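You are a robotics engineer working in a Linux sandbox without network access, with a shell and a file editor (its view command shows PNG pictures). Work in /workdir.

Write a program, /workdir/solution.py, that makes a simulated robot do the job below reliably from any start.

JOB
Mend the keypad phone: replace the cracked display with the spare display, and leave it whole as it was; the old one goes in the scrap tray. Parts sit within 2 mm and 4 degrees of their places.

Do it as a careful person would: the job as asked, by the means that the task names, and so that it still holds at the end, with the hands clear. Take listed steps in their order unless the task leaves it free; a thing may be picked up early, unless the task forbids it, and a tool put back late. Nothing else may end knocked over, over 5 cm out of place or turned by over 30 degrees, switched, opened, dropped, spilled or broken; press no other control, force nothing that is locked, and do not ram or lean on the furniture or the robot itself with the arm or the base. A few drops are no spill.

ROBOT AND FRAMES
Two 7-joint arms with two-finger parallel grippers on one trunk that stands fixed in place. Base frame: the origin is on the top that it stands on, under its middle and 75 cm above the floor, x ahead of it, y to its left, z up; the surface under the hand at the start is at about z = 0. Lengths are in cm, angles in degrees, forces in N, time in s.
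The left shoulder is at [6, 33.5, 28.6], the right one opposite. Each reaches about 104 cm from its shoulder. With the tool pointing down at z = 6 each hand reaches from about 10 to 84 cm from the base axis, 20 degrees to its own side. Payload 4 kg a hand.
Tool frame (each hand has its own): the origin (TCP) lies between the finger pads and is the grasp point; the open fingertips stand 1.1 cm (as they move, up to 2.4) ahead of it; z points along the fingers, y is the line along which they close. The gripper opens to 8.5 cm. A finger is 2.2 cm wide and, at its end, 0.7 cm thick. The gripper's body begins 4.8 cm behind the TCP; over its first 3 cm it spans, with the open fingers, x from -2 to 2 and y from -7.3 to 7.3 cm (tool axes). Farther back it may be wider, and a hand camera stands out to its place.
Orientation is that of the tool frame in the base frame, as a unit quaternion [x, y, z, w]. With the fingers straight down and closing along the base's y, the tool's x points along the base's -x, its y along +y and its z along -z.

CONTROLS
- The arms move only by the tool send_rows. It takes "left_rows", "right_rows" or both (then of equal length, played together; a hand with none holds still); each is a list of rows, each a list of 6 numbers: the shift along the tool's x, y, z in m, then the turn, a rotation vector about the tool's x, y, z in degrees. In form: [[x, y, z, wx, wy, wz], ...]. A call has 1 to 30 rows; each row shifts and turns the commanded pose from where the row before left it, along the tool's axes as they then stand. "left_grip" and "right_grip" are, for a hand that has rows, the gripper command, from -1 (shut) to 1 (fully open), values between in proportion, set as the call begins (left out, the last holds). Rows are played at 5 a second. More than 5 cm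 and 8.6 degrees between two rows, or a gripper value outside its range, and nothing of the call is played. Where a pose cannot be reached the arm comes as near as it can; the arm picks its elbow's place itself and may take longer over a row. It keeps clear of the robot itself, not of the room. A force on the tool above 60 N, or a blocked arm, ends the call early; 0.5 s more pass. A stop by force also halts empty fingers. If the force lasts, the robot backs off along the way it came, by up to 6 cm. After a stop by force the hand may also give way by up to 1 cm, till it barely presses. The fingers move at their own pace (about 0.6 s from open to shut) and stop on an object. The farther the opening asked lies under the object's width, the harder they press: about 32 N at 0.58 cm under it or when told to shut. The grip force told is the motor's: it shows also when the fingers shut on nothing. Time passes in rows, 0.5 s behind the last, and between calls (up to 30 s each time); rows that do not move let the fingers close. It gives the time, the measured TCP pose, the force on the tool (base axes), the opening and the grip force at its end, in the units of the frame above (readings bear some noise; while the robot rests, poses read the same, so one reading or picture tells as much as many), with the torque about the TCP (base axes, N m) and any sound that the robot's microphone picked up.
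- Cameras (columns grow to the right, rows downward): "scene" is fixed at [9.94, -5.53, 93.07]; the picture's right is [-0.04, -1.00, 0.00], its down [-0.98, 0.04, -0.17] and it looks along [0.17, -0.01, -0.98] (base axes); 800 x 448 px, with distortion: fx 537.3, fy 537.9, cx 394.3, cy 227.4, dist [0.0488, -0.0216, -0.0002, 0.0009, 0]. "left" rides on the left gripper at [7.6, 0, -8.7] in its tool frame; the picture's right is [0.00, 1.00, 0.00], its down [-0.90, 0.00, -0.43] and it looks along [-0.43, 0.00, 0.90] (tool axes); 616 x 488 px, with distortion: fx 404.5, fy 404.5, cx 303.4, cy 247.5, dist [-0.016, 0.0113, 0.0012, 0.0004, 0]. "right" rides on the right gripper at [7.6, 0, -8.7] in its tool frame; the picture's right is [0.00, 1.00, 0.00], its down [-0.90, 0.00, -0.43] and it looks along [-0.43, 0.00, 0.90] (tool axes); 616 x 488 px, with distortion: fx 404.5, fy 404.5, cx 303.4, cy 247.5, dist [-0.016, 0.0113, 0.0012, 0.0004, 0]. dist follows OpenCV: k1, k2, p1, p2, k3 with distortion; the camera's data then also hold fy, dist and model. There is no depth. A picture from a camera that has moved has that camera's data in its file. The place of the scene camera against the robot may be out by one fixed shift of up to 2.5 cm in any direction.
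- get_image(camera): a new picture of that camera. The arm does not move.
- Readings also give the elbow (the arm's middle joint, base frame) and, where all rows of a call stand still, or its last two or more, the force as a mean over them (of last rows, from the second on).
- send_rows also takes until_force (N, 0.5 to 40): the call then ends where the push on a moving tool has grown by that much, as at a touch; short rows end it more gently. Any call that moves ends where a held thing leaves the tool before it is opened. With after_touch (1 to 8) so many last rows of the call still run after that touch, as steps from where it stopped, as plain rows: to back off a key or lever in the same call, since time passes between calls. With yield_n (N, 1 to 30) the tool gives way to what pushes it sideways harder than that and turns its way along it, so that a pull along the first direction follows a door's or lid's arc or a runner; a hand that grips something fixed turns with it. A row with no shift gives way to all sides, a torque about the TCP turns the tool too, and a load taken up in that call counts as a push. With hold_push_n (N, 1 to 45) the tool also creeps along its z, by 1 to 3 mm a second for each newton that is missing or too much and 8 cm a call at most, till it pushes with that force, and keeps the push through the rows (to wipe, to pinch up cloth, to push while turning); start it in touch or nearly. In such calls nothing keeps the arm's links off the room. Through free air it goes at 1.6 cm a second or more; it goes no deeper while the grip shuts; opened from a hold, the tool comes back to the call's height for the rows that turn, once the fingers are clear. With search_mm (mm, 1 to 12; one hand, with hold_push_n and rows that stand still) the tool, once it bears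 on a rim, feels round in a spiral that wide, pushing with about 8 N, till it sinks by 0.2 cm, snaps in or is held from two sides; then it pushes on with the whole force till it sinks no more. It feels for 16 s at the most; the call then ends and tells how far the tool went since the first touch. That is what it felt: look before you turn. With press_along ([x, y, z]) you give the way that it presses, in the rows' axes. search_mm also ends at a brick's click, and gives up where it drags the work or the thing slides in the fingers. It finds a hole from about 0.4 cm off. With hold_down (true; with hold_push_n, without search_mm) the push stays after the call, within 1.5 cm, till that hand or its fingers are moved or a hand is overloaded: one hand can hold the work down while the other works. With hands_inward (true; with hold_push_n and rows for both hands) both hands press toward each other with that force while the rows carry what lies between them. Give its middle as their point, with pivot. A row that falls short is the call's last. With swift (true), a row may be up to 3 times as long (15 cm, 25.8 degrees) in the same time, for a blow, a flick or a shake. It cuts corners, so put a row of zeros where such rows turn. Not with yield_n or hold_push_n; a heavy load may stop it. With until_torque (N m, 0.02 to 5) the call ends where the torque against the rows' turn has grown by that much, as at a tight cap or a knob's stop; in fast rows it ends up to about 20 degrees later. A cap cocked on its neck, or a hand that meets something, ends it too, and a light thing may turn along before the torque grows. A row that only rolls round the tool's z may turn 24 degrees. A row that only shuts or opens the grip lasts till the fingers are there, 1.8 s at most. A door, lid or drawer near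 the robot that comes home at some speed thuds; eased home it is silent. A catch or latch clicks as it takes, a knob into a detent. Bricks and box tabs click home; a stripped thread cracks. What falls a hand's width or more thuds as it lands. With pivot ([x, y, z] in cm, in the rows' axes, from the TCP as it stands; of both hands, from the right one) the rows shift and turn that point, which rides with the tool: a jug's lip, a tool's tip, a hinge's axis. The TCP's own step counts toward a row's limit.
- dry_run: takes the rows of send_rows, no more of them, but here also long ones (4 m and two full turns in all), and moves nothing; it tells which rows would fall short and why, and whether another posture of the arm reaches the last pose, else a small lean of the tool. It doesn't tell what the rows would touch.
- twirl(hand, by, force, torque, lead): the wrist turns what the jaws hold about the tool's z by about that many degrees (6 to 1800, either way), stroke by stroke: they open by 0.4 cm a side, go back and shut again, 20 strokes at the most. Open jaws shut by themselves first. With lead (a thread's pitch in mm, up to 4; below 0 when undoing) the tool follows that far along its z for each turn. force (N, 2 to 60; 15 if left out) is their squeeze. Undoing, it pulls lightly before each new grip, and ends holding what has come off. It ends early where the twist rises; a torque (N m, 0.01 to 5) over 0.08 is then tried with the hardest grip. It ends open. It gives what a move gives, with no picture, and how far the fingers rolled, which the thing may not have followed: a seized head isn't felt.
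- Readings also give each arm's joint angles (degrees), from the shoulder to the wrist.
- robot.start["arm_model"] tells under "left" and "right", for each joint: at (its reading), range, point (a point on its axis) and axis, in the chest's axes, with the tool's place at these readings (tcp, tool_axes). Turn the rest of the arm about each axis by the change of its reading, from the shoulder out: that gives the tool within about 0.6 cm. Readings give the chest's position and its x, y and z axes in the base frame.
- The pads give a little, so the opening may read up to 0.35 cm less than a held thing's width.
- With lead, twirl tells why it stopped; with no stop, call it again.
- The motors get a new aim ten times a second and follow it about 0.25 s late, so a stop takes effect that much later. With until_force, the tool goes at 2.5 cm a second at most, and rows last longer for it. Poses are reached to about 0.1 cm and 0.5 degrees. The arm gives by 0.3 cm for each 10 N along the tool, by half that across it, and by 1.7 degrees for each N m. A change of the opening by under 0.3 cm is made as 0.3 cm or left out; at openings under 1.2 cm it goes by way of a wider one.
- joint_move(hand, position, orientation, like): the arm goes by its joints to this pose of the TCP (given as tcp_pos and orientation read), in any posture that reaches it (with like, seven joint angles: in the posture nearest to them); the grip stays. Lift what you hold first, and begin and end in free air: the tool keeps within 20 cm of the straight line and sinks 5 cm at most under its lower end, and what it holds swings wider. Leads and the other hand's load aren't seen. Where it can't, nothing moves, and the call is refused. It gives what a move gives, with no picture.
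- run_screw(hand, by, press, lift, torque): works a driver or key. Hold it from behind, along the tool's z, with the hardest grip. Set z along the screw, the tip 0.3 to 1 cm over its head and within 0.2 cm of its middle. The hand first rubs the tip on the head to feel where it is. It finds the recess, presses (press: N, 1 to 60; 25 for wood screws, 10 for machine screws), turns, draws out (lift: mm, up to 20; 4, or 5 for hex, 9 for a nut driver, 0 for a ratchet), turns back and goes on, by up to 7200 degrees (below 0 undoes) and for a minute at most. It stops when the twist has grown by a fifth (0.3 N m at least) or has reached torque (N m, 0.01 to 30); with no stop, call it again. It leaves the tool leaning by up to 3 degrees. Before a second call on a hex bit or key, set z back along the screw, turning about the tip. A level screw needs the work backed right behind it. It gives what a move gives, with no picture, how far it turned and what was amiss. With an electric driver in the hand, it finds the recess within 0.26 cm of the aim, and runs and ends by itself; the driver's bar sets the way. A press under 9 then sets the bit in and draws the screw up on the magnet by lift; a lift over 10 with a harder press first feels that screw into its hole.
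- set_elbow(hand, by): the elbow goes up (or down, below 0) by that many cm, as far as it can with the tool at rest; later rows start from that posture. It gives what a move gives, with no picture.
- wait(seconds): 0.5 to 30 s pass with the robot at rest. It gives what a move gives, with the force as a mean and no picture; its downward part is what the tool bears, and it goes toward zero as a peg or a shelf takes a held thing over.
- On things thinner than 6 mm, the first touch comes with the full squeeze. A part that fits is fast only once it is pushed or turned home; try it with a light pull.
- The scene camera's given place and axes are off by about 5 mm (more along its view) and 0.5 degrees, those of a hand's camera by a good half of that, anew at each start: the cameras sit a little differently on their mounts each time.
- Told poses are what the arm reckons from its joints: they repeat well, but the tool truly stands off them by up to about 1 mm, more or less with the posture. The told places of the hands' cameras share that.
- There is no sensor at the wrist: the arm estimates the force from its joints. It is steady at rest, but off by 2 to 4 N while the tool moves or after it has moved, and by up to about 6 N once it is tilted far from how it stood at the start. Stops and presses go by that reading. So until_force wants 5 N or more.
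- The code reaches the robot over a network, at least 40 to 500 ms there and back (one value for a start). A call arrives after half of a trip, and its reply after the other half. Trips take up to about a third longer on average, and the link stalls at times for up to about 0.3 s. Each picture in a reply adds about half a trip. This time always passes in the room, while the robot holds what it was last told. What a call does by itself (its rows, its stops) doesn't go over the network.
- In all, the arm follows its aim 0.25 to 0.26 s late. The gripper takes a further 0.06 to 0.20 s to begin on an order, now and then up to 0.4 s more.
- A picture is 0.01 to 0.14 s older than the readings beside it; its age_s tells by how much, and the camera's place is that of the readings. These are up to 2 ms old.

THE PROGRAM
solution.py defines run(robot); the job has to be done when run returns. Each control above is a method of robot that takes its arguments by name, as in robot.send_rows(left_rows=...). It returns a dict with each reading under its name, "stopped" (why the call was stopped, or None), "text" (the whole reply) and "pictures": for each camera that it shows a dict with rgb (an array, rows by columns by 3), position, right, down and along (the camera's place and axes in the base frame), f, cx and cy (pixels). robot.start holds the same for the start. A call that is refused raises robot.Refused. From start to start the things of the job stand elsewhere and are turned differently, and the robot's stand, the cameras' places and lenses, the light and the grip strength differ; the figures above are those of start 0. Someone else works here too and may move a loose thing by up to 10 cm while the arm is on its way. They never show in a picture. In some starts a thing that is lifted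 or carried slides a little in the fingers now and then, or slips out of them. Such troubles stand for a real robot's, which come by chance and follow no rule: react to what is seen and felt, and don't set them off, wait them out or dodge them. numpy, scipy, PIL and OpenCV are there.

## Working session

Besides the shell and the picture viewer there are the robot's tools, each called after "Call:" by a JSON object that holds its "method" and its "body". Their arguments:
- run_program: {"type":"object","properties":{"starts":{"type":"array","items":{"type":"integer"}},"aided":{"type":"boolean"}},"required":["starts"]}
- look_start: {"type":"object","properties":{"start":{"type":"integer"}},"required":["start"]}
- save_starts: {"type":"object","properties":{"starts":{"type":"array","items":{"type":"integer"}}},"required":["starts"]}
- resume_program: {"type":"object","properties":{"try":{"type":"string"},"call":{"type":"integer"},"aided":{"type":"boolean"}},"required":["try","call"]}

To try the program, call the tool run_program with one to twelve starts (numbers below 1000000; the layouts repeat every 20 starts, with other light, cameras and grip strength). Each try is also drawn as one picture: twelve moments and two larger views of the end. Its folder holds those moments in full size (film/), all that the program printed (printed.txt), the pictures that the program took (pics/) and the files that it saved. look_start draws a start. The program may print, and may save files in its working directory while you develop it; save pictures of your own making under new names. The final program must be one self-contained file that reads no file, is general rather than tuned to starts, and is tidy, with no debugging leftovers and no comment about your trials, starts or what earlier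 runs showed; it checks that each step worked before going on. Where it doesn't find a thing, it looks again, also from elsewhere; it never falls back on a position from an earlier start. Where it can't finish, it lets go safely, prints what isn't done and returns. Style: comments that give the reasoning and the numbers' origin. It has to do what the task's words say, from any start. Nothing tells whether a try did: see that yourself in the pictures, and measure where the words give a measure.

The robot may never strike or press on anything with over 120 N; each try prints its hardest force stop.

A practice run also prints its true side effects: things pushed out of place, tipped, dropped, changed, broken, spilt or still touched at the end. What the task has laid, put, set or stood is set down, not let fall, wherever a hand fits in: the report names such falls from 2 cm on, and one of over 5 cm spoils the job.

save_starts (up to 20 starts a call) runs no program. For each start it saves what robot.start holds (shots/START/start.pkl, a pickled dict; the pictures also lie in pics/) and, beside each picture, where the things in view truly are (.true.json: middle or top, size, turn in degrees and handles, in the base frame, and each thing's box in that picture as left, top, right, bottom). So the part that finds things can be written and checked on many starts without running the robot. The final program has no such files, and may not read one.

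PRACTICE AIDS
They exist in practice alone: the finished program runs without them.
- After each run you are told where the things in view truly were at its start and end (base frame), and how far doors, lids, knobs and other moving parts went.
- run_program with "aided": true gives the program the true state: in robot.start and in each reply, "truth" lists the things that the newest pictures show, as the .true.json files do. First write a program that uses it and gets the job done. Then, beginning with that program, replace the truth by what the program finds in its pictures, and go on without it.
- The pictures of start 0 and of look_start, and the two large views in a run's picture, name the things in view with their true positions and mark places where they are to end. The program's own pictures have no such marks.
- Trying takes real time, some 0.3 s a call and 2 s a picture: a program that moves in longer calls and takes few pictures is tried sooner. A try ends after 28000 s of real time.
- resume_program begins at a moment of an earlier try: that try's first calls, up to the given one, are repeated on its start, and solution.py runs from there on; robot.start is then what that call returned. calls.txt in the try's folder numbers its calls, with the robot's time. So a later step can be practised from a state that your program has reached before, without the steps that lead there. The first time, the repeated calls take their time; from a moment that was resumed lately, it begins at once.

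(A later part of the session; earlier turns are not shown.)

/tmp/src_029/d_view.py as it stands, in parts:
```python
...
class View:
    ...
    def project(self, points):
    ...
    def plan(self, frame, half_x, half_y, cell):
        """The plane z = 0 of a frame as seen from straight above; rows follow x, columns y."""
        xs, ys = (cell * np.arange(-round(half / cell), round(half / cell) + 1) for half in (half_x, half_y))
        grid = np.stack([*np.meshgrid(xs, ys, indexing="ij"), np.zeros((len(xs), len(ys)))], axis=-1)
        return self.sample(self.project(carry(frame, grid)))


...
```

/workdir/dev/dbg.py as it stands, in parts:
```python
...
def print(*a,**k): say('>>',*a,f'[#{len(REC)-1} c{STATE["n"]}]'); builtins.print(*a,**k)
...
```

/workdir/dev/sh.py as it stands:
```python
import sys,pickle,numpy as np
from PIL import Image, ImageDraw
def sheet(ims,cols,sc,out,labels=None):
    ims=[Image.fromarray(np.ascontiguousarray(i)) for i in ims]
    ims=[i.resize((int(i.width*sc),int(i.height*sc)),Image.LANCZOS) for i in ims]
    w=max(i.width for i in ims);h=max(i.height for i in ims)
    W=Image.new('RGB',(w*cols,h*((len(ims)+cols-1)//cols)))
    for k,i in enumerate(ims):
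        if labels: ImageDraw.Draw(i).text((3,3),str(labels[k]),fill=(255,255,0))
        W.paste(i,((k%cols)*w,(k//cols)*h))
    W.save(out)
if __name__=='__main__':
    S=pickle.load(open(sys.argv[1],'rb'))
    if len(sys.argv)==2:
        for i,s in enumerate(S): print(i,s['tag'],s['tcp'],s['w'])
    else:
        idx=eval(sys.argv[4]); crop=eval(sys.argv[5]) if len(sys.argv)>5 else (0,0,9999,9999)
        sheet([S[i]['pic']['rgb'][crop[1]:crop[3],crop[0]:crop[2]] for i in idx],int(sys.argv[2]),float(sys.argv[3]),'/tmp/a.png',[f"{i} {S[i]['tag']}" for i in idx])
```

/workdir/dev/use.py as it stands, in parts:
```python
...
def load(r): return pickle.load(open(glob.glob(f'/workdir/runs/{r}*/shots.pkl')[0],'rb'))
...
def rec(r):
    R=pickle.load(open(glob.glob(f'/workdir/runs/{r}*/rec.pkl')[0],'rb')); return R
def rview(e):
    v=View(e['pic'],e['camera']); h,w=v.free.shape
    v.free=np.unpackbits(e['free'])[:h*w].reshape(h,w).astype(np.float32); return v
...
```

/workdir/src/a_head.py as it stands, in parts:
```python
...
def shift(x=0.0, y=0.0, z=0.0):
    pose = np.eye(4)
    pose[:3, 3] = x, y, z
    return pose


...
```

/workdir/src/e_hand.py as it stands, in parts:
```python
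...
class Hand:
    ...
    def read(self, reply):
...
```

```bash
cd /workdir; for s in 73 92 86; do echo == $s; grep -v "  mv " runs/031_start$s/log.txt | grep -v "^    #" | grep -B6 -A7 "^>> [fpt]" | cut -c1-170; done
```

```text
== 73
  located cracked display [26.455 -4.969  2.357  0.101  0.051 -0.151] TRUE [26.5, -5.0, 2.2] 0 t0
  on phone [-0.039 -0.008  0.044  0.105  0.095  0.171] phone [23.814 -4.946  1.891 -0.004 -0.044 -0.322]
  first heights [0.044 0.051 0.037 0.043]
  at grip 0 0 0.0 [ 0.015 -0.001 -0.023 -0.114  0.229  0.078] False [ 0.7 -0.4 -0.3]
  gripped 3.61 39.5 [0.2 1.1 3.9]
  hold [ 0.021 -0.001 -0.131 -0.234 -0.098 -0.09 ] 3.61  TRUE [26.5, -5.0, 3.6] 0 t1
>> put the cracked display in the scrap tray: the cracked display slipped out of the fingers [#25 c93]
STEP put the cracked display in the scrap tray [call 93 t 120.6]
  area in tray 0.0
    flat? [ 20.935 -10.829   0.443  -0.004  -0.007   1.296] 0.35
    flat? [ 20.79  -10.836   0.739  -0.008  -0.017   0.961] 0.35
  located cracked display [ 20.253 -10.87    1.642 -26.634  13.857  -3.447] TRUE [20.2, -11.0, 1.5] 0 t30
    flat? [ 21.105 -10.951   0.438  -0.004   0.004  -0.266] 0.34
    flat? [ 20.665 -10.729   0.738   0.002   0.01   -0.098] 0.31
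  located cracked display [ 20.264 -10.835   1.667 -26.638  13.854  -3.307] TRUE [20.2, -11.0, 1.5] 0 t30
  at grip 0 0 0.12 [-0.035  0.103 -0.299  0.163  0.264 -0.105] True [ 0.2 -3.   4.7]
>> put the cracked display in the scrap tray: a finger landed on something beside the cracked display [#31 c109]
STEP put the cracked display in the scrap tray [call 109 t 146.4]
  area in tray 0.0
    flat? [ 20.997 -10.797   0.441  -0.002  -0.012   0.922] 0.39
    flat? [ 20.917 -10.715   0.736   0.004   0.     -0.498] 0.33
  located cracked display [ 20.255 -10.832   1.681 -27.148  13.815  -3.212] TRUE [20.2, -11.0, 1.5] 0 t31
  at grip 1 0 0.12 [ 0.015  0.077  0.026 -0.043  0.172 -0.003] False [ 0.5 -0.3  3. ]
  gripped 4.4 39.0 [1.3 1.  3.6]
  hold [-0.005  0.032 -0.073  0.898 -1.227  0.18 ] 4.4  TRUE [20.1, -11.1, 4.7] 0 t29
>> put the cracked display in the scrap tray: the cracked display slipped out of the fingers [#35 c124]
STEP take off the bezel [call 124 t 168.9]
STEP put the cracked display in the scrap tray [call 124 t 168.9]
  area in tray 15.91
STEP fit the spare display [call 129 t 175.6]
  located spare display [15.089  6.727  1.532 -0.171  0.039 19.541] TRUE [15.1, 6.6, 1.3] 20 t0
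  at grip 0 0 0.0 [ 0.001  0.025  0.052 -0.245  0.074  0.09 ] False [ 1.1  1.  -0.9]
  gripped 3.61 38.9 [ 1.2  1.  -0.9]
== 92
  located keypad [26.133 -5.029  2.712 -0.09  -0.174 -0.251] TRUE [26.2, -5.0, 2.3] 0 t0
  on phone [-0.004 -0.009  0.034 -0.151  0.023 -0.042] phone [28.769 -5.028  1.942  0.061 -0.197 -0.209]
  first heights [0.04  0.029 0.038 0.027]
  at grip 0 0 0.0 [-0.007  0.009 -0.049  0.229 -0.001  0.207] False [-1.2 -0.6  1.4]
  gripped 3.68 29.3 [-1.  -0.5  1.6]
  hold [ 0.074  0.001 -0.062 -0.139 -0.053  0.318] 3.68  TRUE [26.1, -5.0, 3.7] 0 t0
>> take off the keypad: the keypad slipped out of the fingers [#14 c50]
STEP take off the keypad [call 50 t 84.7]
  located keypad [34.667  8.057  1.717 -0.164 -0.486  9.383] TRUE [34.6, 8.1, 1.4] 10 t0
  at grip 0 0 0.0 [ 0.082 -0.024  0.026 -0.228 -0.019  0.207] False [-0.4  0.9  0.1]
  gripped 3.64 30.5 [-0.6  0.1  1. ]
  hold [ 0.018  0.002  0.01  -0.662 -0.412 -0.114] 3.64  TRUE [34.7, 8.0, 3.8] 9 t1
  hold [ 0.015  0.001  0.013 -0.686 -0.431 -0.144] 3.64  TRUE [34.5, 8.2, 3.7] 12 t1
  lowered True [ 0.037  0.05  -0.124  0.068 -0.034 -0.271] [-0.8  0.5  1.9]
--
  on phone [ 0.013  0.     0.003 -0.054 -0.767  0.018] phone [28.885 -5.021  1.914 -0.048  0.013 -0.066]
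  first heights [-0.029 -0.033  0.038  0.034]
  at grip 0 0 0.0 [ 0.094 -0.007  0.011 -0.    -0.115  0.181] False [-0.5 -0.4  1.6]
  gripped 4.32 30.7 [-0.6 -0.5  1.9]
    < heard: pop >
  hold [ 0.068 -0.001 -0.026 -0.433 -0.399  0.02 ] 4.32  TRUE [31.3, -5.1, 3.7] 0 t0
>> take off the bezel: the bezel slipped out of the fingers [#21 c81]
STEP take off the bezel [call 81 t 134.2]
  located bezel [22.209 12.91   0.627 -0.042 -0.466 14.93 ] TRUE [21.9, 12.8, 0.5] 15 t0
  at grip 1 0 0.12 [ 0.035 -0.012  0.048 -0.252  0.049 -0.024] False [-0.5  0.2  3.1]
  gripped 5.0 30.7 [-0.3  0.1 10.7]
  hold [-0.005  0.087  0.117 -0.115 -2.251  0.259] 5.0  TRUE [21.9, 12.9, 3.8] 15 t3
  hold [-0.005  0.092  0.106 -0.006 -2.374  0.286] 5.0  TRUE [35.6, -13.1, 3.7] 0 t0
  lowered True [ 0.029 -0.008 -0.162  0.267  0.     0.296] [-2.2  0.8  1.6]
--
  area in tray 0.0
  located cracked display [31.511 -4.994  2.391 -0.426 -0.3   -0.253] TRUE [31.5, -5.0, 2.2] 0 t0
  on phone [-0.05   0.02   0.057 -0.375 -0.292 -0.07 ] phone [28.881 -5.006  1.913 -0.05  -0.009 -0.183]
  first heights [0.058 0.034 0.08  0.057]
  at grip 0 0 0.0 [ 0.041 -0.006  0.011 -0.114  0.229 -0.254] False [-1.  -0.4  0.5]
  gripped 2.8 0.1 [-1.3  0.2  0.6]
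>> put the cracked display in the scrap tray: the fingers closed badly on the cracked display [#29 c114]
STEP put the cracked display in the scrap tray [call 114 t 193.8]
  area in tray 0.0
  located cracked display [31.514 -4.913  2.379 -0.298 -0.26  -0.296] TRUE [31.5, -4.9, 2.2] 0 t0
  at grip 0 0 0.08 [ 0.004 -0.027  0.019  0.114 -0.115  0.047] False [-0.5  0.4  0.3]
  gripped 3.6 31.0 [-0.1  0.5  3.9]
  hold [-0.032  0.001 -0.119 -0.131  0.212  0.055] 3.6  TRUE [31.5, -4.9, 3.5] 0 t0
>> put the cracked display in the scrap tray: the cracked display slipped out of the fingers [#33 c128]
STEP put the cracked display in the scrap tray [call 128 t 216.0]
  area in tray 0.0
  located cracked display [31.086 -5.986  2.506 -0.111 -0.425 -2.85 ] TRUE [31.1, -6.0, 2.3] -3 t0
  at grip 0 0 0.2 [-0.026 -0.032  0.176 -0.226  0.12   0.013] False [-1.8  0.1  2.1]
  gripped 3.6 30.8 [-1.2  0.6  3.5]
  hold [-0.049  0.006  0.094 -1.475 -0.34   0.129] 3.6  TRUE [31.0, -6.0, 3.7] -3 t1
  hold [-0.043  0.007  0.087 -1.521 -0.439  0.081] 3.6  TRUE [24.2, -19.3, 3.8] -35 t0
--
  located bezel [ 35.998 -13.04    0.325   0.036  -0.247  -0.628] TRUE [35.6, -13.1, 0.2] -1 t0
  at grip 0 0 0.08 [ 0.047 -0.05   0.057 -0.23  -0.113  0.174] False [0.2 0.1 1.9]
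  gripped 4.32 31.2 [-0.7  1.1  4. ]
  hold [ 0.002 -0.001 -0.002 -0.064 -0.438 -0.26 ] 4.28  TRUE [35.6, -13.0, 3.7] -1 t0
  hold [-0.041  0.014  0.038 -0.855 -0.078 -0.587] 4.28  TRUE [31.3, -5.1, 3.6] 0 t0
  on phone [-0.022  0.06   1.396 -0.92   0.058 -0.164] phone [28.882 -5.08   1.915 -0.165 -0.025 -0.192]
>> fit the bezel: the bezel slipped out of the fingers [#50 c183]
STEP fit the bezel [call 183 t 306.3]
    stopped: e held thing left the tool; the commanded pose is now the measured one [31.65 -5.2   5.6 ] [-0.5  0.8  0. ]
  located bezel [31.632 -4.995  2.429 -0.112 -0.591  0.595] TRUE [31.3, -5.0, 2.3] 1 t0
  on phone [ 0.007 -0.002  0.122 -0.069 -0.572  0.871] phone [28.928 -4.981  1.864 -0.042 -0.019 -0.276]
  CHECK bezel 0.041 [0.128 0.127 0.111 0.11 ]
    < heard: snap >
  pressed 24 [ 0.02  -0.087  0.092  0.043 -0.324  0.735]
--
  hold [-0.049  0.01  -0.006 -0.363 -0.656 -0.184] 5.0  TRUE [30.7, 19.4, 3.8] 13 t0
  hold [-0.039  0.012 -0.386 -0.381  0.525 -0.218] 4.88  TRUE [28.9, -5.0, 3.4] 1 t1
  on phone [ 0.062 -0.04   1.19   0.037  0.716 -0.046] phone [28.88  -4.989  1.935 -0.075  0.037  0.289]
  hold [-0.038  0.009 -0.397 -0.264  0.372 -0.207] 4.88  TRUE [30.7, 19.5, 3.8] 13 t1
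  lowered True [-0.008 -0.042 -0.064  0.187  0.018 -0.094] [-1.   0.5  1. ]
  located cover [30.849 19.423  1.779 -0.087 -0.664 12.34 ] TRUE [30.8, 19.4, 1.4] 13 t0
>> fit the cover: the cover needs a new grip [#64 c234]
STEP fit the cover [call 234 t 386.9]
  located cover [30.908 19.418  1.81   0.189 -0.423 12.39 ] TRUE [30.8, 19.4, 1.4] 13 t0
  at grip 0 0 0.08 [-0.005  0.011  0.06  -0.253  0.203 -0.125] False [-0.4  0.4  0.3]
  gripped 5.0 30.9 [-0.9  0.3  1.1]
  hold [-0.061  0.005  0.074  0.023 -0.518 -0.047] 5.0  TRUE [30.8, 19.5, 3.7] 13 t0
  hold [-0.049  0.002  0.047 -0.279 -0.68  -0.256] 5.0  TRUE [28.8, -4.9, 3.7] 0 t0
  on phone [ 0.018  0.083  1.479 -0.051 -0.197 -0.295] phone [28.903 -4.973  1.939 -0.112 -0.025  0.383]
== 86
  at grip 0 0 0.0 [-0.083 -0.068  0.061 -0.162 -0.198  0.075] False [0.3 0.7 2.1]
  gripped 4.33 24.2 [-1.8  1.5  2.8]
  hold [-0.133 -0.     0.254 -2.252 -0.808 -0.075] 4.33  TRUE [30.7, 11.0, 3.9] -26 t3
  hold [-0.128  0.002  0.25  -2.472 -0.952 -0.096] 4.33  TRUE [30.8, 11.0, 3.9] -25 t1
  lowered True [-0.051  0.045 -0.396  0.22   0.015  0.087] [-0.2  0.   1.8]
  located bezel [ 31.275  10.82    1.366  -0.038  -0.74  -24.977] TRUE [30.9, 11.0, 1.2] -25 t0
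>> fit the bezel: the bezel needs a new grip [#41 c149]
STEP fit the bezel [call 149 t 214.3]
  located bezel [ 31.271  10.834   1.381  -0.104  -0.726 -24.972] TRUE [30.9, 11.0, 1.2] -25 t0
  at grip 0 0 0.0 [-0.014 -0.009 -0.097 -0.249 -0.062 -0.013] False [0.5 0.5 5.1]
  gripped 4.29 24.2 [-1.1  0.5  4.5]
  hold [-0.051 -0.002 -0.064 -0.23  -0.831  0.037] 4.29  TRUE [30.9, 11.0, 3.6] -25 t0
  hold [-0.056  0.005 -0.073 -0.299  0.079 -0.104] 4.29  TRUE [26.2, -5.0, 3.6] 0 t1
  on phone [-0.017  0.01   1.453 -0.23   1.231 -0.183] phone [23.995 -5.044  1.914  0.046 -0.121  0.081]
```

```bash
cd /workdir; for d in runs/029_* runs/030_* runs/031_*; do echo -n "$d: "; sed -n '/STEP fit the spare/,/STEP fit the bezel/p' $d/log.txt | grep -E "at grip|  hold|TOUCH|CHECK" | awk '/at grip/{print; n=0} /hold/{n++; if(n==1)print} /TOUCH|CHECK/{print}' | cut -c1-75 | sed 's/spare display//' | tr -s ' ' | tr '\n' '|' | cut -c1-330; echo; done
```

```text
runs/029_start43:  at grip 0 0 0 [ 0.012 -0.015 -0.01 -0.115 0.003 -0.148] False [ 1.2 -0.| hold [ 0. -0.007 0.049 1.911 -0.275 -0.162] 3.6 TRUE [24.5, 11.6, 3| TOUCH 0.027 [0.258 0.257 0.239 0.238] True| CHECK 0.011 [0.027 0.005 0.023 0. ]|

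runs/029_start44:  at grip 0 0 0 [ 0.043 -0.017 0.067 0. -0.115 0.123] False [-0.4 -1.| hold [ 0.033 -0.007 0.055 1.302 0.005 -0.005] 3.61 TRUE [19.0, 9.1, 3| TOUCH 0.02 [0.202 0.214 0.21 0.221] True| CHECK 0.013 [-0.008 0.001 -0.005 0.004]|

runs/029_start45:  at grip 0 0 0 [-0.005 0.035 -0.002 0.079 0.244 0.024] False [ 0.5 -1.| hold [ 0.013 -0.01 0.06 2.478 -0.101 0.019] 3.59 TRUE [20.9, 6.5, 3| TOUCH 0.01 [0.239 0.251 0.246 0.258] True| CHECK 0.035 [-0.001 0.022 -0.01 0.013]|

runs/029_start46:  at grip 0 0 0 [ 0.006 0.002 0.006 -0.249 -0.062 0.147] False [-1.1 -1.| hold [-0.032 -0.005 0.077 2.228 -0.017 0.03 ] 3.58 TRUE [20.5, 11.8, | TOUCH 0.015 [0.282 0.269 0.294 0.281] True| CHECK 0.042 [ 0.002 0.004 -0.01 -0.008]|

runs/029_start47:  at grip 0 0 0 [-0.059 0.027 -0.083 -0.116 -0.113 0.151] False [-0.2 1.| hold [-0.096 -0.011 0.047 1.938 0.198 0.04 ] 3.6 TRUE [25.4, 6.3, 3.| TOUCH 0.036 [0.214 0.207 0.223 0.216] True| CHECK 0.005 [ 0.023 0.041 -0.012 0.007]|

runs/029_start49:  at grip 0 0 0 [-0.095 0.053 0.001 0.114 0.004 0.104] False [1.5 0.3 | hold [-0.108 -0.011 0.083 3.38 0.042 0.057] 3.58 TRUE [19.7, 5.2, 3| TOUCH 0.039 [0.299 0.298 0.314 0.312] True| CHECK 0.082 [ 0.011 -0.013 0.02 -0.004]|

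runs/029_start50:  at grip 0 0 0 [ 0.06 0.075 -0.055 0.11 -0.031 -0.242] False [-1.1 -0.| hold [ 0.067 -0.006 0.047 3.015 0.324 -0.31 ] 3.6 TRUE [19.6, 14.8, 3| TOUCH 0.05 [0.218 0.232 0.214 0.228] True| TOUCH 0.023 [0.25 0.249 0.251 0.251] True| CHECK 0.014 [ 0.004 0.032 -0.016 0.012]|

runs/029_start52:  at grip 0 0 0 [ 0.009 0.039 0.012 -0.33 -0.15 -0.098] False [-0.4 0.| hold [-0.026 -0.012 0.081 3.859 0.122 -0.049] 3.59 TRUE [24.3, 8.2, 3| TOUCH 0.015 [0.332 0.335 0.336 0.339] True| CHECK 0.027 [ 0.006 -0.015 0.006 -0.014]|

runs/029_start54:  at grip 0 0 0 [ 0.003 -0.022 0.064 -0.114 0.007 0.131] False [-0.2 0.| hold [ 0.002 0.002 0.106 -1.353 0.088 -0.358] 3.6 TRUE [22.1, 7.4, 3.| TOUCH 0.066 [0.269 0.264 0.269 0.264] True| TOUCH 0.035 [0.269 0.262 0.267 0.26 ] True| CHECK 0.034 [0.024 0.024 0.036 0.035]|

runs/029_start56:  at grip 0 0 0 [ 0.026 -0.047 -0.047 -0.115 0. -0.108] False [0. 1.8 | at grip 1 0 0 [-0.018 0.01 0.085 -0.244 -0.079 -0.127] False [1.3 1.5 | at grip 0 0 0.12 [-0.017 -0.029 0.12 -0.116 -0.228 0.201] False [ 0.1 | hold [-0.028 0.003 0.156 -1.504 0.269 0.086] 3.6 TRUE [28.4, 11.9, 3| TOUCH 0.089 [0.308 0.306 0.324 0.322] True| T

runs/029_start57:  at grip 0 0 0 [-0.035 -0.01 0.054 0.113 -0.016 0.24 ] False [-0.4 -0.| hold [-0.045 0.005 0.15 -2.385 0.201 -0.094] 3.59 TRUE [27.2, 11.0, | TOUCH 0.041 [0.331 0.334 0.335 0.338] True| CHECK 0.046 [0.024 0.018 0.01 0.004]|

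runs/029_start58:  at grip 0 0 0 [ 0.028 0.004 0.005 -0. 0. -0.065] False [ 0.6 -1.| hold [ 0.015 -0.014 0.108 3.255 0.111 -0.132] 3.61 TRUE [21.6, 10.7, | TOUCH 0.033 [0.327 0.324 0.337 0.333] True| CHECK 0.202 [0.011 0.145 0.001 0.134]| CHECK 0.202 [0.009 0.137 0.003 0.13 ]| at grip 0 0 0.12 [-0. -0.029 0.143 0.114 -0.344 0.101] False [-0.3 | h

runs/030_start60:  at grip 0 0 0.0 [ 0.029 -0.027 0.018 -0.229 -0.008 -0.145] False [-1.3 | hold [-0.003 0.001 0.019 -1.592 0.195 0.057] 3.6 TRUE [26.5, 11.3, 3| TOUCH 0.062 [0.154 0.149 0.178 0.174] True| TOUCH 0.027 [0.192 0.171 0.173 0.152] True| CHECK 0.127 [0.138 0.009 0.126 0.006]| CHECK 0.136 [0.115 0.011 0.111 0.014]| at grip 0 0 0.12 [-0

runs/030_start61:  at grip 0 0 0.0 [ 0.05 -0.018 0.024 -0.115 -0.005 0.125] False [1.4 0.| hold [ 0.048 -0.002 0.058 -1.395 0.029 0.196] 3.59 TRUE [21.8, 12.1, | TOUCH 0.045 [0.225 0.215 0.234 0.223] True| CHECK 0.018 [ 0.003 0.015 -0.014 -0.002]|

runs/030_start62:  at grip 0 0 0.0 [ 0.008 -0.029 0.073 0.225 0.041 0.132] False [-1.7 -| hold [-0.053 -0.008 0.124 2.286 0.352 -0.162] 3.6 TRUE [33.0, 9.1, 3.| TOUCH 0.068 [0.293 0.304 0.314 0.324] True| TOUCH 0.06 [0.331 0.317 0.307 0.294] True| TOUCH 0.024 [0.29 0.304 0.312 0.326] True| CHECK 0.018 [-0.001 0.01 -0.009 0.002]|

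runs/030_start63:  at grip 0 0 0.0 [-0.016 -0.003 0.05 -0.115 0.003 0.04 ] False [-1.7 | hold [-0.065 -0.009 0.135 2.52 0.071 -0.047] 3.6 TRUE [24.5, 11.6, 3| TOUCH 0.072 [0.337 0.341 0.333 0.337] True| TOUCH 0.041 [0.321 0.325 0.32 0.323] True| CHECK 0.037 [0.017 0.017 0.021 0.021]|

runs/030_start65:  at grip 0 0 0.0 [ 0.034 -0.07 -0.004 -0.017 0.113 0.091] False [-0.9 -| hold [ 0.05 0.002 0.063 -2.127 0.043 -0.072] 3.61 TRUE [20.8, 6.7, 3| TOUCH 0.048 [0.254 0.242 0.236 0.224] True| CHECK 0.027 [-0.004 0.011 -0.001 0.013]|

runs/030_start68:  at grip 0 0 0.0 [-0.025 0.003 -0.001 0.114 -0.012 0.062] False [-0.9 | hold [-0.062 -0.004 0.033 -1.161 0.293 0.137] 3.6 TRUE [11.8, 9.8, 3.| TOUCH 0.044 [0.18 0.175 0.179 0.174] True| CHECK 0.022 [-0.007 0.002 0.013 0.022]|

runs/030_start71:  at grip 0 0 0.0 [-0.052 0.012 -0.018 -0.24 -0.089 0.322] False [ 0.5 -| hold [-0.057 -0.011 0.02 1.035 -0.077 -0.051] 3.6 TRUE [17.6, 5.2, 3.| TOUCH 0.025 [0.206 0.196 0.188 0.179] True| CHECK 0.018 [ 0.008 0.012 -0.006 -0.002]|

runs/030_start73:  at grip 0 0 0.0 [ 0.045 0.029 0.034 -0.152 0.206 0.155] False [-0.1 | hold [ 0.01 -0.004 0.048 1.927 -0.379 0.02 ] 3.61 TRUE [15.0, 6.7, 3| TOUCH 0.014 [0.237 0.239 0.245 0.247] True| CHECK 0.037 [-0.021 0.018 -0.017 0.022]| CHECK 0.047 [-0.006 0.032 -0.007 0.031]| CHECK 0.046 [0.002 0.022 0.005 0.025]| CHECK 0.041 [-0.007 0.00

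runs/030_start75:  at grip 0 0 0.0 [-0.013 -0.004 0.003 0.005 0.114 0.062] False [ 1.3 | hold [-0.055 -0. 0.067 -2.131 0.015 0.149] 3.6 TRUE [25.1, 11.9, 3| TOUCH 0.053 [0.25 0.255 0.261 0.265] True| TOUCH 0.036 [0.251 0.221 0.243 0.214] True| CHECK 0.057 [-0.019 0.01 0.09 0.119]| CHECK 0.054 [0.002 0.007 0.1 0.105]| at grip 0 0 0.12 [ 0.017 0.05

runs/030_start76:  at grip 0 0 0.0 [ 0.05 -0.023 0.026 -0.114 0.23 -0.189] False [2.8 0.| hold [ 0.043 0.014 0.142 -3.276 0.181 -0.274] 3.59 TRUE [28.5, 11.4, | TOUCH 0.045 [0.368 0.354 0.358 0.344] True| CHECK 0.031 [ 0.018 0.026 -0.004 0.003]|

runs/030_start78:  at grip 0 0 0.0 [ 0.057 0.001 0.015 0.143 -0.333 0.011] False [1.9 0.| hold [ 0.038 -0.003 0.005 -0.548 -0.49 -0.002] 3.59 TRUE [21.6, 10.6, | TOUCH 0.03 [0.161 0.157 0.163 0.159] True| CHECK 0.039 [-0.013 0.009 -0.012 0.011]|

runs/030_start79:  at grip 0 0 0.0 [-0.023 0.054 -0.05 -0.329 0.099 0.235] False [-0.4 | hold [-0.063 -0.008 0.033 1.863 0.05 -0.169] 3.6 TRUE [19.6, 8.9, 3.| TOUCH 0.046 [0.199 0.206 0.22 0.227] True| CHECK 0.02 [-0.006 0.016 -0.019 0.003]|

runs/031_start68:  at grip 0 0 0.0 [-0.001 -0.012 0.095 0.274 0.433 0.101] False [-1. | hold [-0.051 -0.004 0.211 -1.801 0.525 0.378] 3.6 TRUE [11.8, 9.7, 3.| TOUCH 0.035 [0.358 0.361 0.375 0.378] True| CHECK 0.016 [-0.009 -0.008 -0.002 -0.002]|

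runs/031_start73:  at grip 0 0 0.0 [ 0.001 0.025 0.052 -0.245 0.074 0.09 ] False [ 1.1 | hold [-0.042 -0.009 0.123 2.949 -0.296 0.014] 3.61 TRUE [15.0, 6.6, 3| TOUCH 0.024 [0.346 0.345 0.37 0.369] True| CHECK 0.062 [-0.009 0.011 -0.004 0.015]|

runs/031_start78:  at grip 0 0 0.0 [-0.03 0.006 -0.004 -0. 0. -0.219] False [0.5 0.| hold [-0.008 -0.003 0.021 0.156 -0.302 -0.343] 3.59 TRUE [21.5, 10.5, | TOUCH 0.038 [0.175 0.165 0.164 0.154] True| CHECK 0.037 [-0.003 0.043 -0.024 0.022]|

runs/031_start84:  at grip 0 0 0.0 [-0.052 -0.018 -0.012 -0.115 -0. -0.113] False [1.5 0.| hold [-0.05 0.002 0.05 -2.525 0.16 -0.039] 3.6 TRUE [18.9, 9.2, 3.| TOUCH 0.024 [0.235 0.238 0.253 0.256] True| CHECK 0.027 [-0.003 -0.005 -0.002 -0.004]|

runs/031_start86:  at grip 0 0 0.0 [-0.028 -0.062 0.028 0.062 -0.248 -0.145] False [ 0.4 -| hold [-0.064 0.009 0.128 -3.648 -0.027 0.098] 3.59 TRUE [20.3, 11.8, | TOUCH 0.058 [0.395 0.399 0.383 0.387] True| TOUCH 0.084 [0.343 0.347 0.373 0.376] True| TOUCH 0.073 [0.392 0.396 0.382 0.387] True| TOUCH 0.069 [0.386 0.39 0.374 0.379] True| TOUCH 0.05

runs/031_start87:  at grip 0 0 0.0 [ 0.002 0.028 0.031 -0.111 0.231 0.204] False [-0.4 | hold [ 0.022 -0.005 0.064 1.079 -0.181 -0.195] 3.6 TRUE [25.3, 6.3, 3.| TOUCH 0.081 [0.209 0.203 0.218 0.212] True| TOUCH 0.081 [0.197 0.202 0.207 0.211] True| TOUCH 0.05 [0.222 0.23 0.195 0.203] True| CHECK 0.048 [-0.013 0.016 0.121 0.15 ]| CHECK 0.051 [-0.0

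runs/031_start88:  at grip 0 0 0.0 [ 0.043 -0.064 -0.008 0.091 -0.239 -0.063] False [ 0.9 -| hold [ 0.047 0.005 0.066 -3.542 0.273 -0.161] 3.6 TRUE [11.8, 9.7, 3.| TOUCH 0.017 [0.273 0.265 0.272 0.264] True| CHECK 0.016 [ 0.023 -0.003 0.012 -0.015]|

runs/031_start90:  at grip 0 0 0.0 [ 0.087 -0.044 -0.031 -0.19 0.172 -0.177] False [ 0.4 -| hold [ 0.038 -0.006 0.039 1.594 -0.07 -0.137] 3.6 TRUE [19.6, 14.9, 3| TOUCH 0.03 [0.157 0.163 0.137 0.143] True| CHECK 0.034 [ 0.011 0.019 -0.011 -0.003]|

runs/031_start92:  at grip 0 0 0.08 [ 0.01 0.016 0.098 -0.114 -0.012 -0.041] False [-1. | hold [-0.106 -0.007 0.142 2.133 -0.338 -0.245] 3.6 TRUE [24.3, 8.2, 3.| TOUCH 0.018 [0.331 0.331 0.347 0.347] True| CHECK 0.056 [0.004 0.011 0.006 0.013]|

runs/031_start93:  at grip 0 0 0.0 [ 0.076 0.025 -0.031 -0.113 -0.02 -0.376] False [0.6 0.| hold [ 0.008 -0.005 -0.009 1.153 -0.261 0.139] 3.6 TRUE [15.0, 6.7, 3.| TOUCH 0.045 [0.194 0.188 0.178 0.172] True| CHECK 0.022 [-0.007 0.012 0.012 0.031]|

runs/031_start94:  at grip 0 0 0.0 [ 0.09 -0.019 0.004 -0.229 0.014 -0.069] False [ 0.8 -| hold [ 0.066 -0.003 -0.02 -0.008 0.013 -0.054] 3.6 TRUE [22.2, 7.4, 3.| TOUCH 0.042 [0.094 0.097 0.093 0.097] True| CHECK 0.026 [-0.016 -0.003 -0.012 0.001]|

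runs/031_start97:  at grip 0 0 0.0 [ 0.005 -0.055 0.013 -0.016 -0.114 0.003] False [ 0.3 -| hold [-0.045 0.002 0.162 -4.055 0.523 0.308] 3.59 TRUE [27.2, 11.1, | TOUCH 0.024 [0.396 0.401 0.405 0.41 ] True| CHECK 0.099 [0.13 0.041 0.14 0.051]| CHECK 0.098 [0.122 0.036 0.131 0.045]| at grip 0 0 0.12 [ 0.091 -0.035 0.163 -0.115 0.229 0.179] False [ 
```

```bash
cd /workdir; cat > /tmp/q.py <<'EOF'
import pickle,glob
for f in sorted(glob.glob('runs/*/rec.pkl')):
    try: R=pickle.load(open(f,'rb'))
    except Exception as e: continue
    seen={}
    for i,r in enumerate(R):
        for t in r['truth'] or []:
            if t.get('tilt',0)>20 and t['name']!='leaflet':
                seen.setdefault((t['name'],round(t['tilt']/10)*10),[]).append((i,t['centre']))
    for k,v in seen.items(): print(f,k,v[0],len(v))
EOF
python3 /tmp/q.py; cat runs/0[23]*/printed.txt | grep -c slipped; ls -d runs/0[23]* | wc -l
```

```text
runs/023_start10/rec.pkl ('phone cover', 30) (82, [28.9, -2.1, 2.1]) 2
runs/023_start10/rec.pkl ('phone cover', 20) (84, [28.9, -2.1, 5.0]) 1
runs/026_start10/rec.pkl ('cracked display', 180) (0, [36.5, -20.3, 0.6]) 273
runs/027_start10/rec.pkl ('cracked display', 180) (0, [36.5, -20.3, 0.6]) 12
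runs/028_start10/rec.pkl ('cracked display', 180) (0, [36.5, -20.3, 0.6]) 32
runs/028_start10/rec.pkl ('spare display', 30) (13, [29.2, 3.3, 1.1]) 4
runs/029_start56/rec.pkl ('phone cover', 20) (63, [30.5, -0.3, 1.3]) 4
runs/031_start73/rec.pkl ('cracked display', 30) (26, [20.2, -11.0, 1.5]) 10
34
56
```

```bash
cd /workdir; cat > /tmp/q.py <<'EOF'
exec(open('dev/use.py').read())
R=rec('028_start10')
ims=[]
for i,r in enumerate(R):
    for t in r['truth'] or []:
        if t['name']=='cracked display' and t['tilt']>90:
            v=rview(r); d=np.linalg.norm(v.camera[:3,3]-t['centre'])
            px=v.project(np.array([t['centre']]))[0]
            if 40<px[0]<580 and 40<px[1]<440: ims.append((d,i,t))
ims.sort(key=lambda a:a[0]); print([(round(d),i) for d,i,t in ims])
out=[]
for d,i,t in ims[:3]:
    v=rview(R[i]); rgb,seen=v.plan(shift(t['centre'][0],t['centre'][1],0.8),6,6,0.03)
    out.append((np.clip(rgb*0.6,0,1)*255).astype(np.uint8)); print(t)
cv2.imwrite('/tmp/a.png',np.hstack(out)[:,:,::-1])
EOF
python3 /tmp/q.py; grep -v "  mv " runs/024_start10/log.txt | grep -v "^    #" | grep -B6 -A7 "^>> [p]" | cut -c1-170 | head -60
```

```text
[(20, 2), (20, 19), (20, 3), (20, 20), (41, 0), (42, 5)]
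{'name': 'cracked display', 'centre': [36.5, -20.3, 0.6], 'size': [3.6, 4.4, 0.4], 'yaw': 70.0, 'tilt': 180, 'foot_top_z': [0.4, 0.8]}
{'name': 'cracked display', 'centre': [36.5, -20.3, 0.6], 'size': [3.6, 4.4, 0.4], 'yaw': 70.0, 'tilt': 180, 'foot_top_z': [0.4, 0.8]}
{'name': 'cracked display', 'centre': [36.5, -20.3, 0.6], 'size': [3.6, 4.4, 0.4], 'yaw': 70.0, 'tilt': 180, 'foot_top_z': [0.4, 0.8]}
  located cracked display [31.547 -5.009  2.301  0.032 -0.299 -0.108] TRUE [31.5, -5.0, 2.2] 0 t0
  on phone [-0.     0.003 -0.027 -0.044 -0.21  -0.017] phone [28.868 -5.007  1.904  0.076 -0.089 -0.091]
  first heights [-0.034 -0.037 -0.018 -0.021]
  at grip [ 0.057  0.028 -0.099 -0.115 -0.229  0.351] False [-0.5  2.3  0.1]
  gripped 3.58 23.6 [1.2 0.6 2.1]
  hold [-0.093 -0.003 -0.21   0.315 -0.327  0.097] 3.58 TRUE [31.4, -5.0, 3.6] 0 t0
>> put the cracked display in the scrap tray: the cracked display slipped out of the fingers [#26 c95]
STEP put the cracked display in the scrap tray [call 95 t 110.7]
  located cracked display [ 31.75  -10.822   0.843  17.259  -0.211   0.15 ] TRUE [31.7, -10.8, 0.7] 0 t17
  at grip [-0.007 -0.045 -0.305  0.35   0.09   0.048] False [-0.9  0.9  3.1]
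  gripped 2.85 1.0 [ 0.2 -1.6  8.5]
>> put the cracked display in the scrap tray: the fingers closed badly on the cracked display [#30 c108]
STEP put the cracked display in the scrap tray [call 108 t 127.1]
  located cracked display [ 31.779 -10.924   0.811  16.98   -0.202   0.178] TRUE [31.7, -10.9, 0.7] 0 t17
  at grip [-0.017 -0.133 -0.39   0.542  0.078  0.074] False [-1.7 -0.3  6.1]
>> put the cracked display in the scrap tray: a finger landed on something beside the cracked display [#34 c119]
STEP take off the bezel [call 119 t 140.0]
STEP put the cracked display in the scrap tray [call 119 t 140.0]
  located cracked display [ 31.773 -10.929   0.827  16.815  -0.155   0.131] TRUE [31.7, -10.9, 0.7] 0 t17
  at grip [-0.002 -0.06  -0.314  0.264 -0.092  0.118] False [-1.9  0.9  3.1]
  gripped 2.72 2.9 [-0.5 -0.2  6.7]
>> put the cracked display in the scrap tray: the fingers closed badly on the cracked display [#38 c133]
STEP put the cracked display in the scrap tray [call 133 t 157.6]
  located cracked display [ 31.775 -10.981   0.784  16.414  -0.22   -0.051] TRUE [31.7, -10.9, 0.7] 0 t16
  at grip [-0.073 -0.019 -0.426 -0.025  0.127 -0.149] True [-0.7  2.7 -0.1]
>> put the cracked display in the scrap tray: a finger landed on something beside the cracked display [#42 c144]
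STEP put the cracked display in the scrap tray [call 144 t 171.8]
  located cracked display [ 31.822 -10.978   0.84   16.664  -0.185   0.174] TRUE [31.7, -10.9, 0.7] 0 t16
  at grip [ 0.036 -0.035 -0.288  0.453 -0.035 -0.062] False [-1.2 -0.9  4.1]
  gripped 3.01 3.6 [-0.3 -6.   1. ]
>> put the cracked display in the scrap tray: the fingers closed badly on the cracked display [#46 c157]
STEP take off the bezel [call 157 t 188.3]
STEP put the cracked display in the scrap tray [call 157 t 188.3]
  located cracked display [ 31.213 -10.859   1.416   0.127   7.111   0.046] TRUE [31.7, -11.0, 0.2] 0 t0
  at grip [ 0.013 -0.017 -0.208 -0.005 -0.23   0.275] False [-0.6  1.3  4.5]
  gripped 2.91 1.7 [-1.2  3.   6.7]
>> put the cracked display in the scrap tray: the fingers closed badly on the cracked display [#50 c170]
STEP put the cracked display in the scrap tray [call 170 t 205.8]
  located cracked display [ 31.234 -10.871   1.426   0.121   6.915  -0.096] TRUE [31.7, -11.0, 0.2] 0 t0
  at grip [ 0.008  0.003 -0.01  -0.331  0.195 -0.116] False [0.2 1.2 0.5]
  gripped 2.91 0.6 [0.  1.7 1.7]
>> put the cracked display in the scrap tray: the fingers closed badly on the cracked display [#54 c183]
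STEP put the cracked display in the scrap tray [call 183 t 221.2]
  located cracked display [ 31.251 -10.902   1.459   0.073   7.127  -0.017] TRUE [31.7, -11.0, 0.2] 0 t0
  at grip [-0.036  0.005 -0.281 -0.263 -0.131 -0.148] False [0.2 2.5 4. ]
  gripped 2.94 2.5 [0.6 4.7 7.3]
>> put the cracked display in the scrap tray: the fingers closed badly on the cracked display [#58 c196]
>> Not done: put the cracked display in the scrap tray; fit the spare display; fit the bezel; fit the keypad; fit the cover [#58 c198]
```

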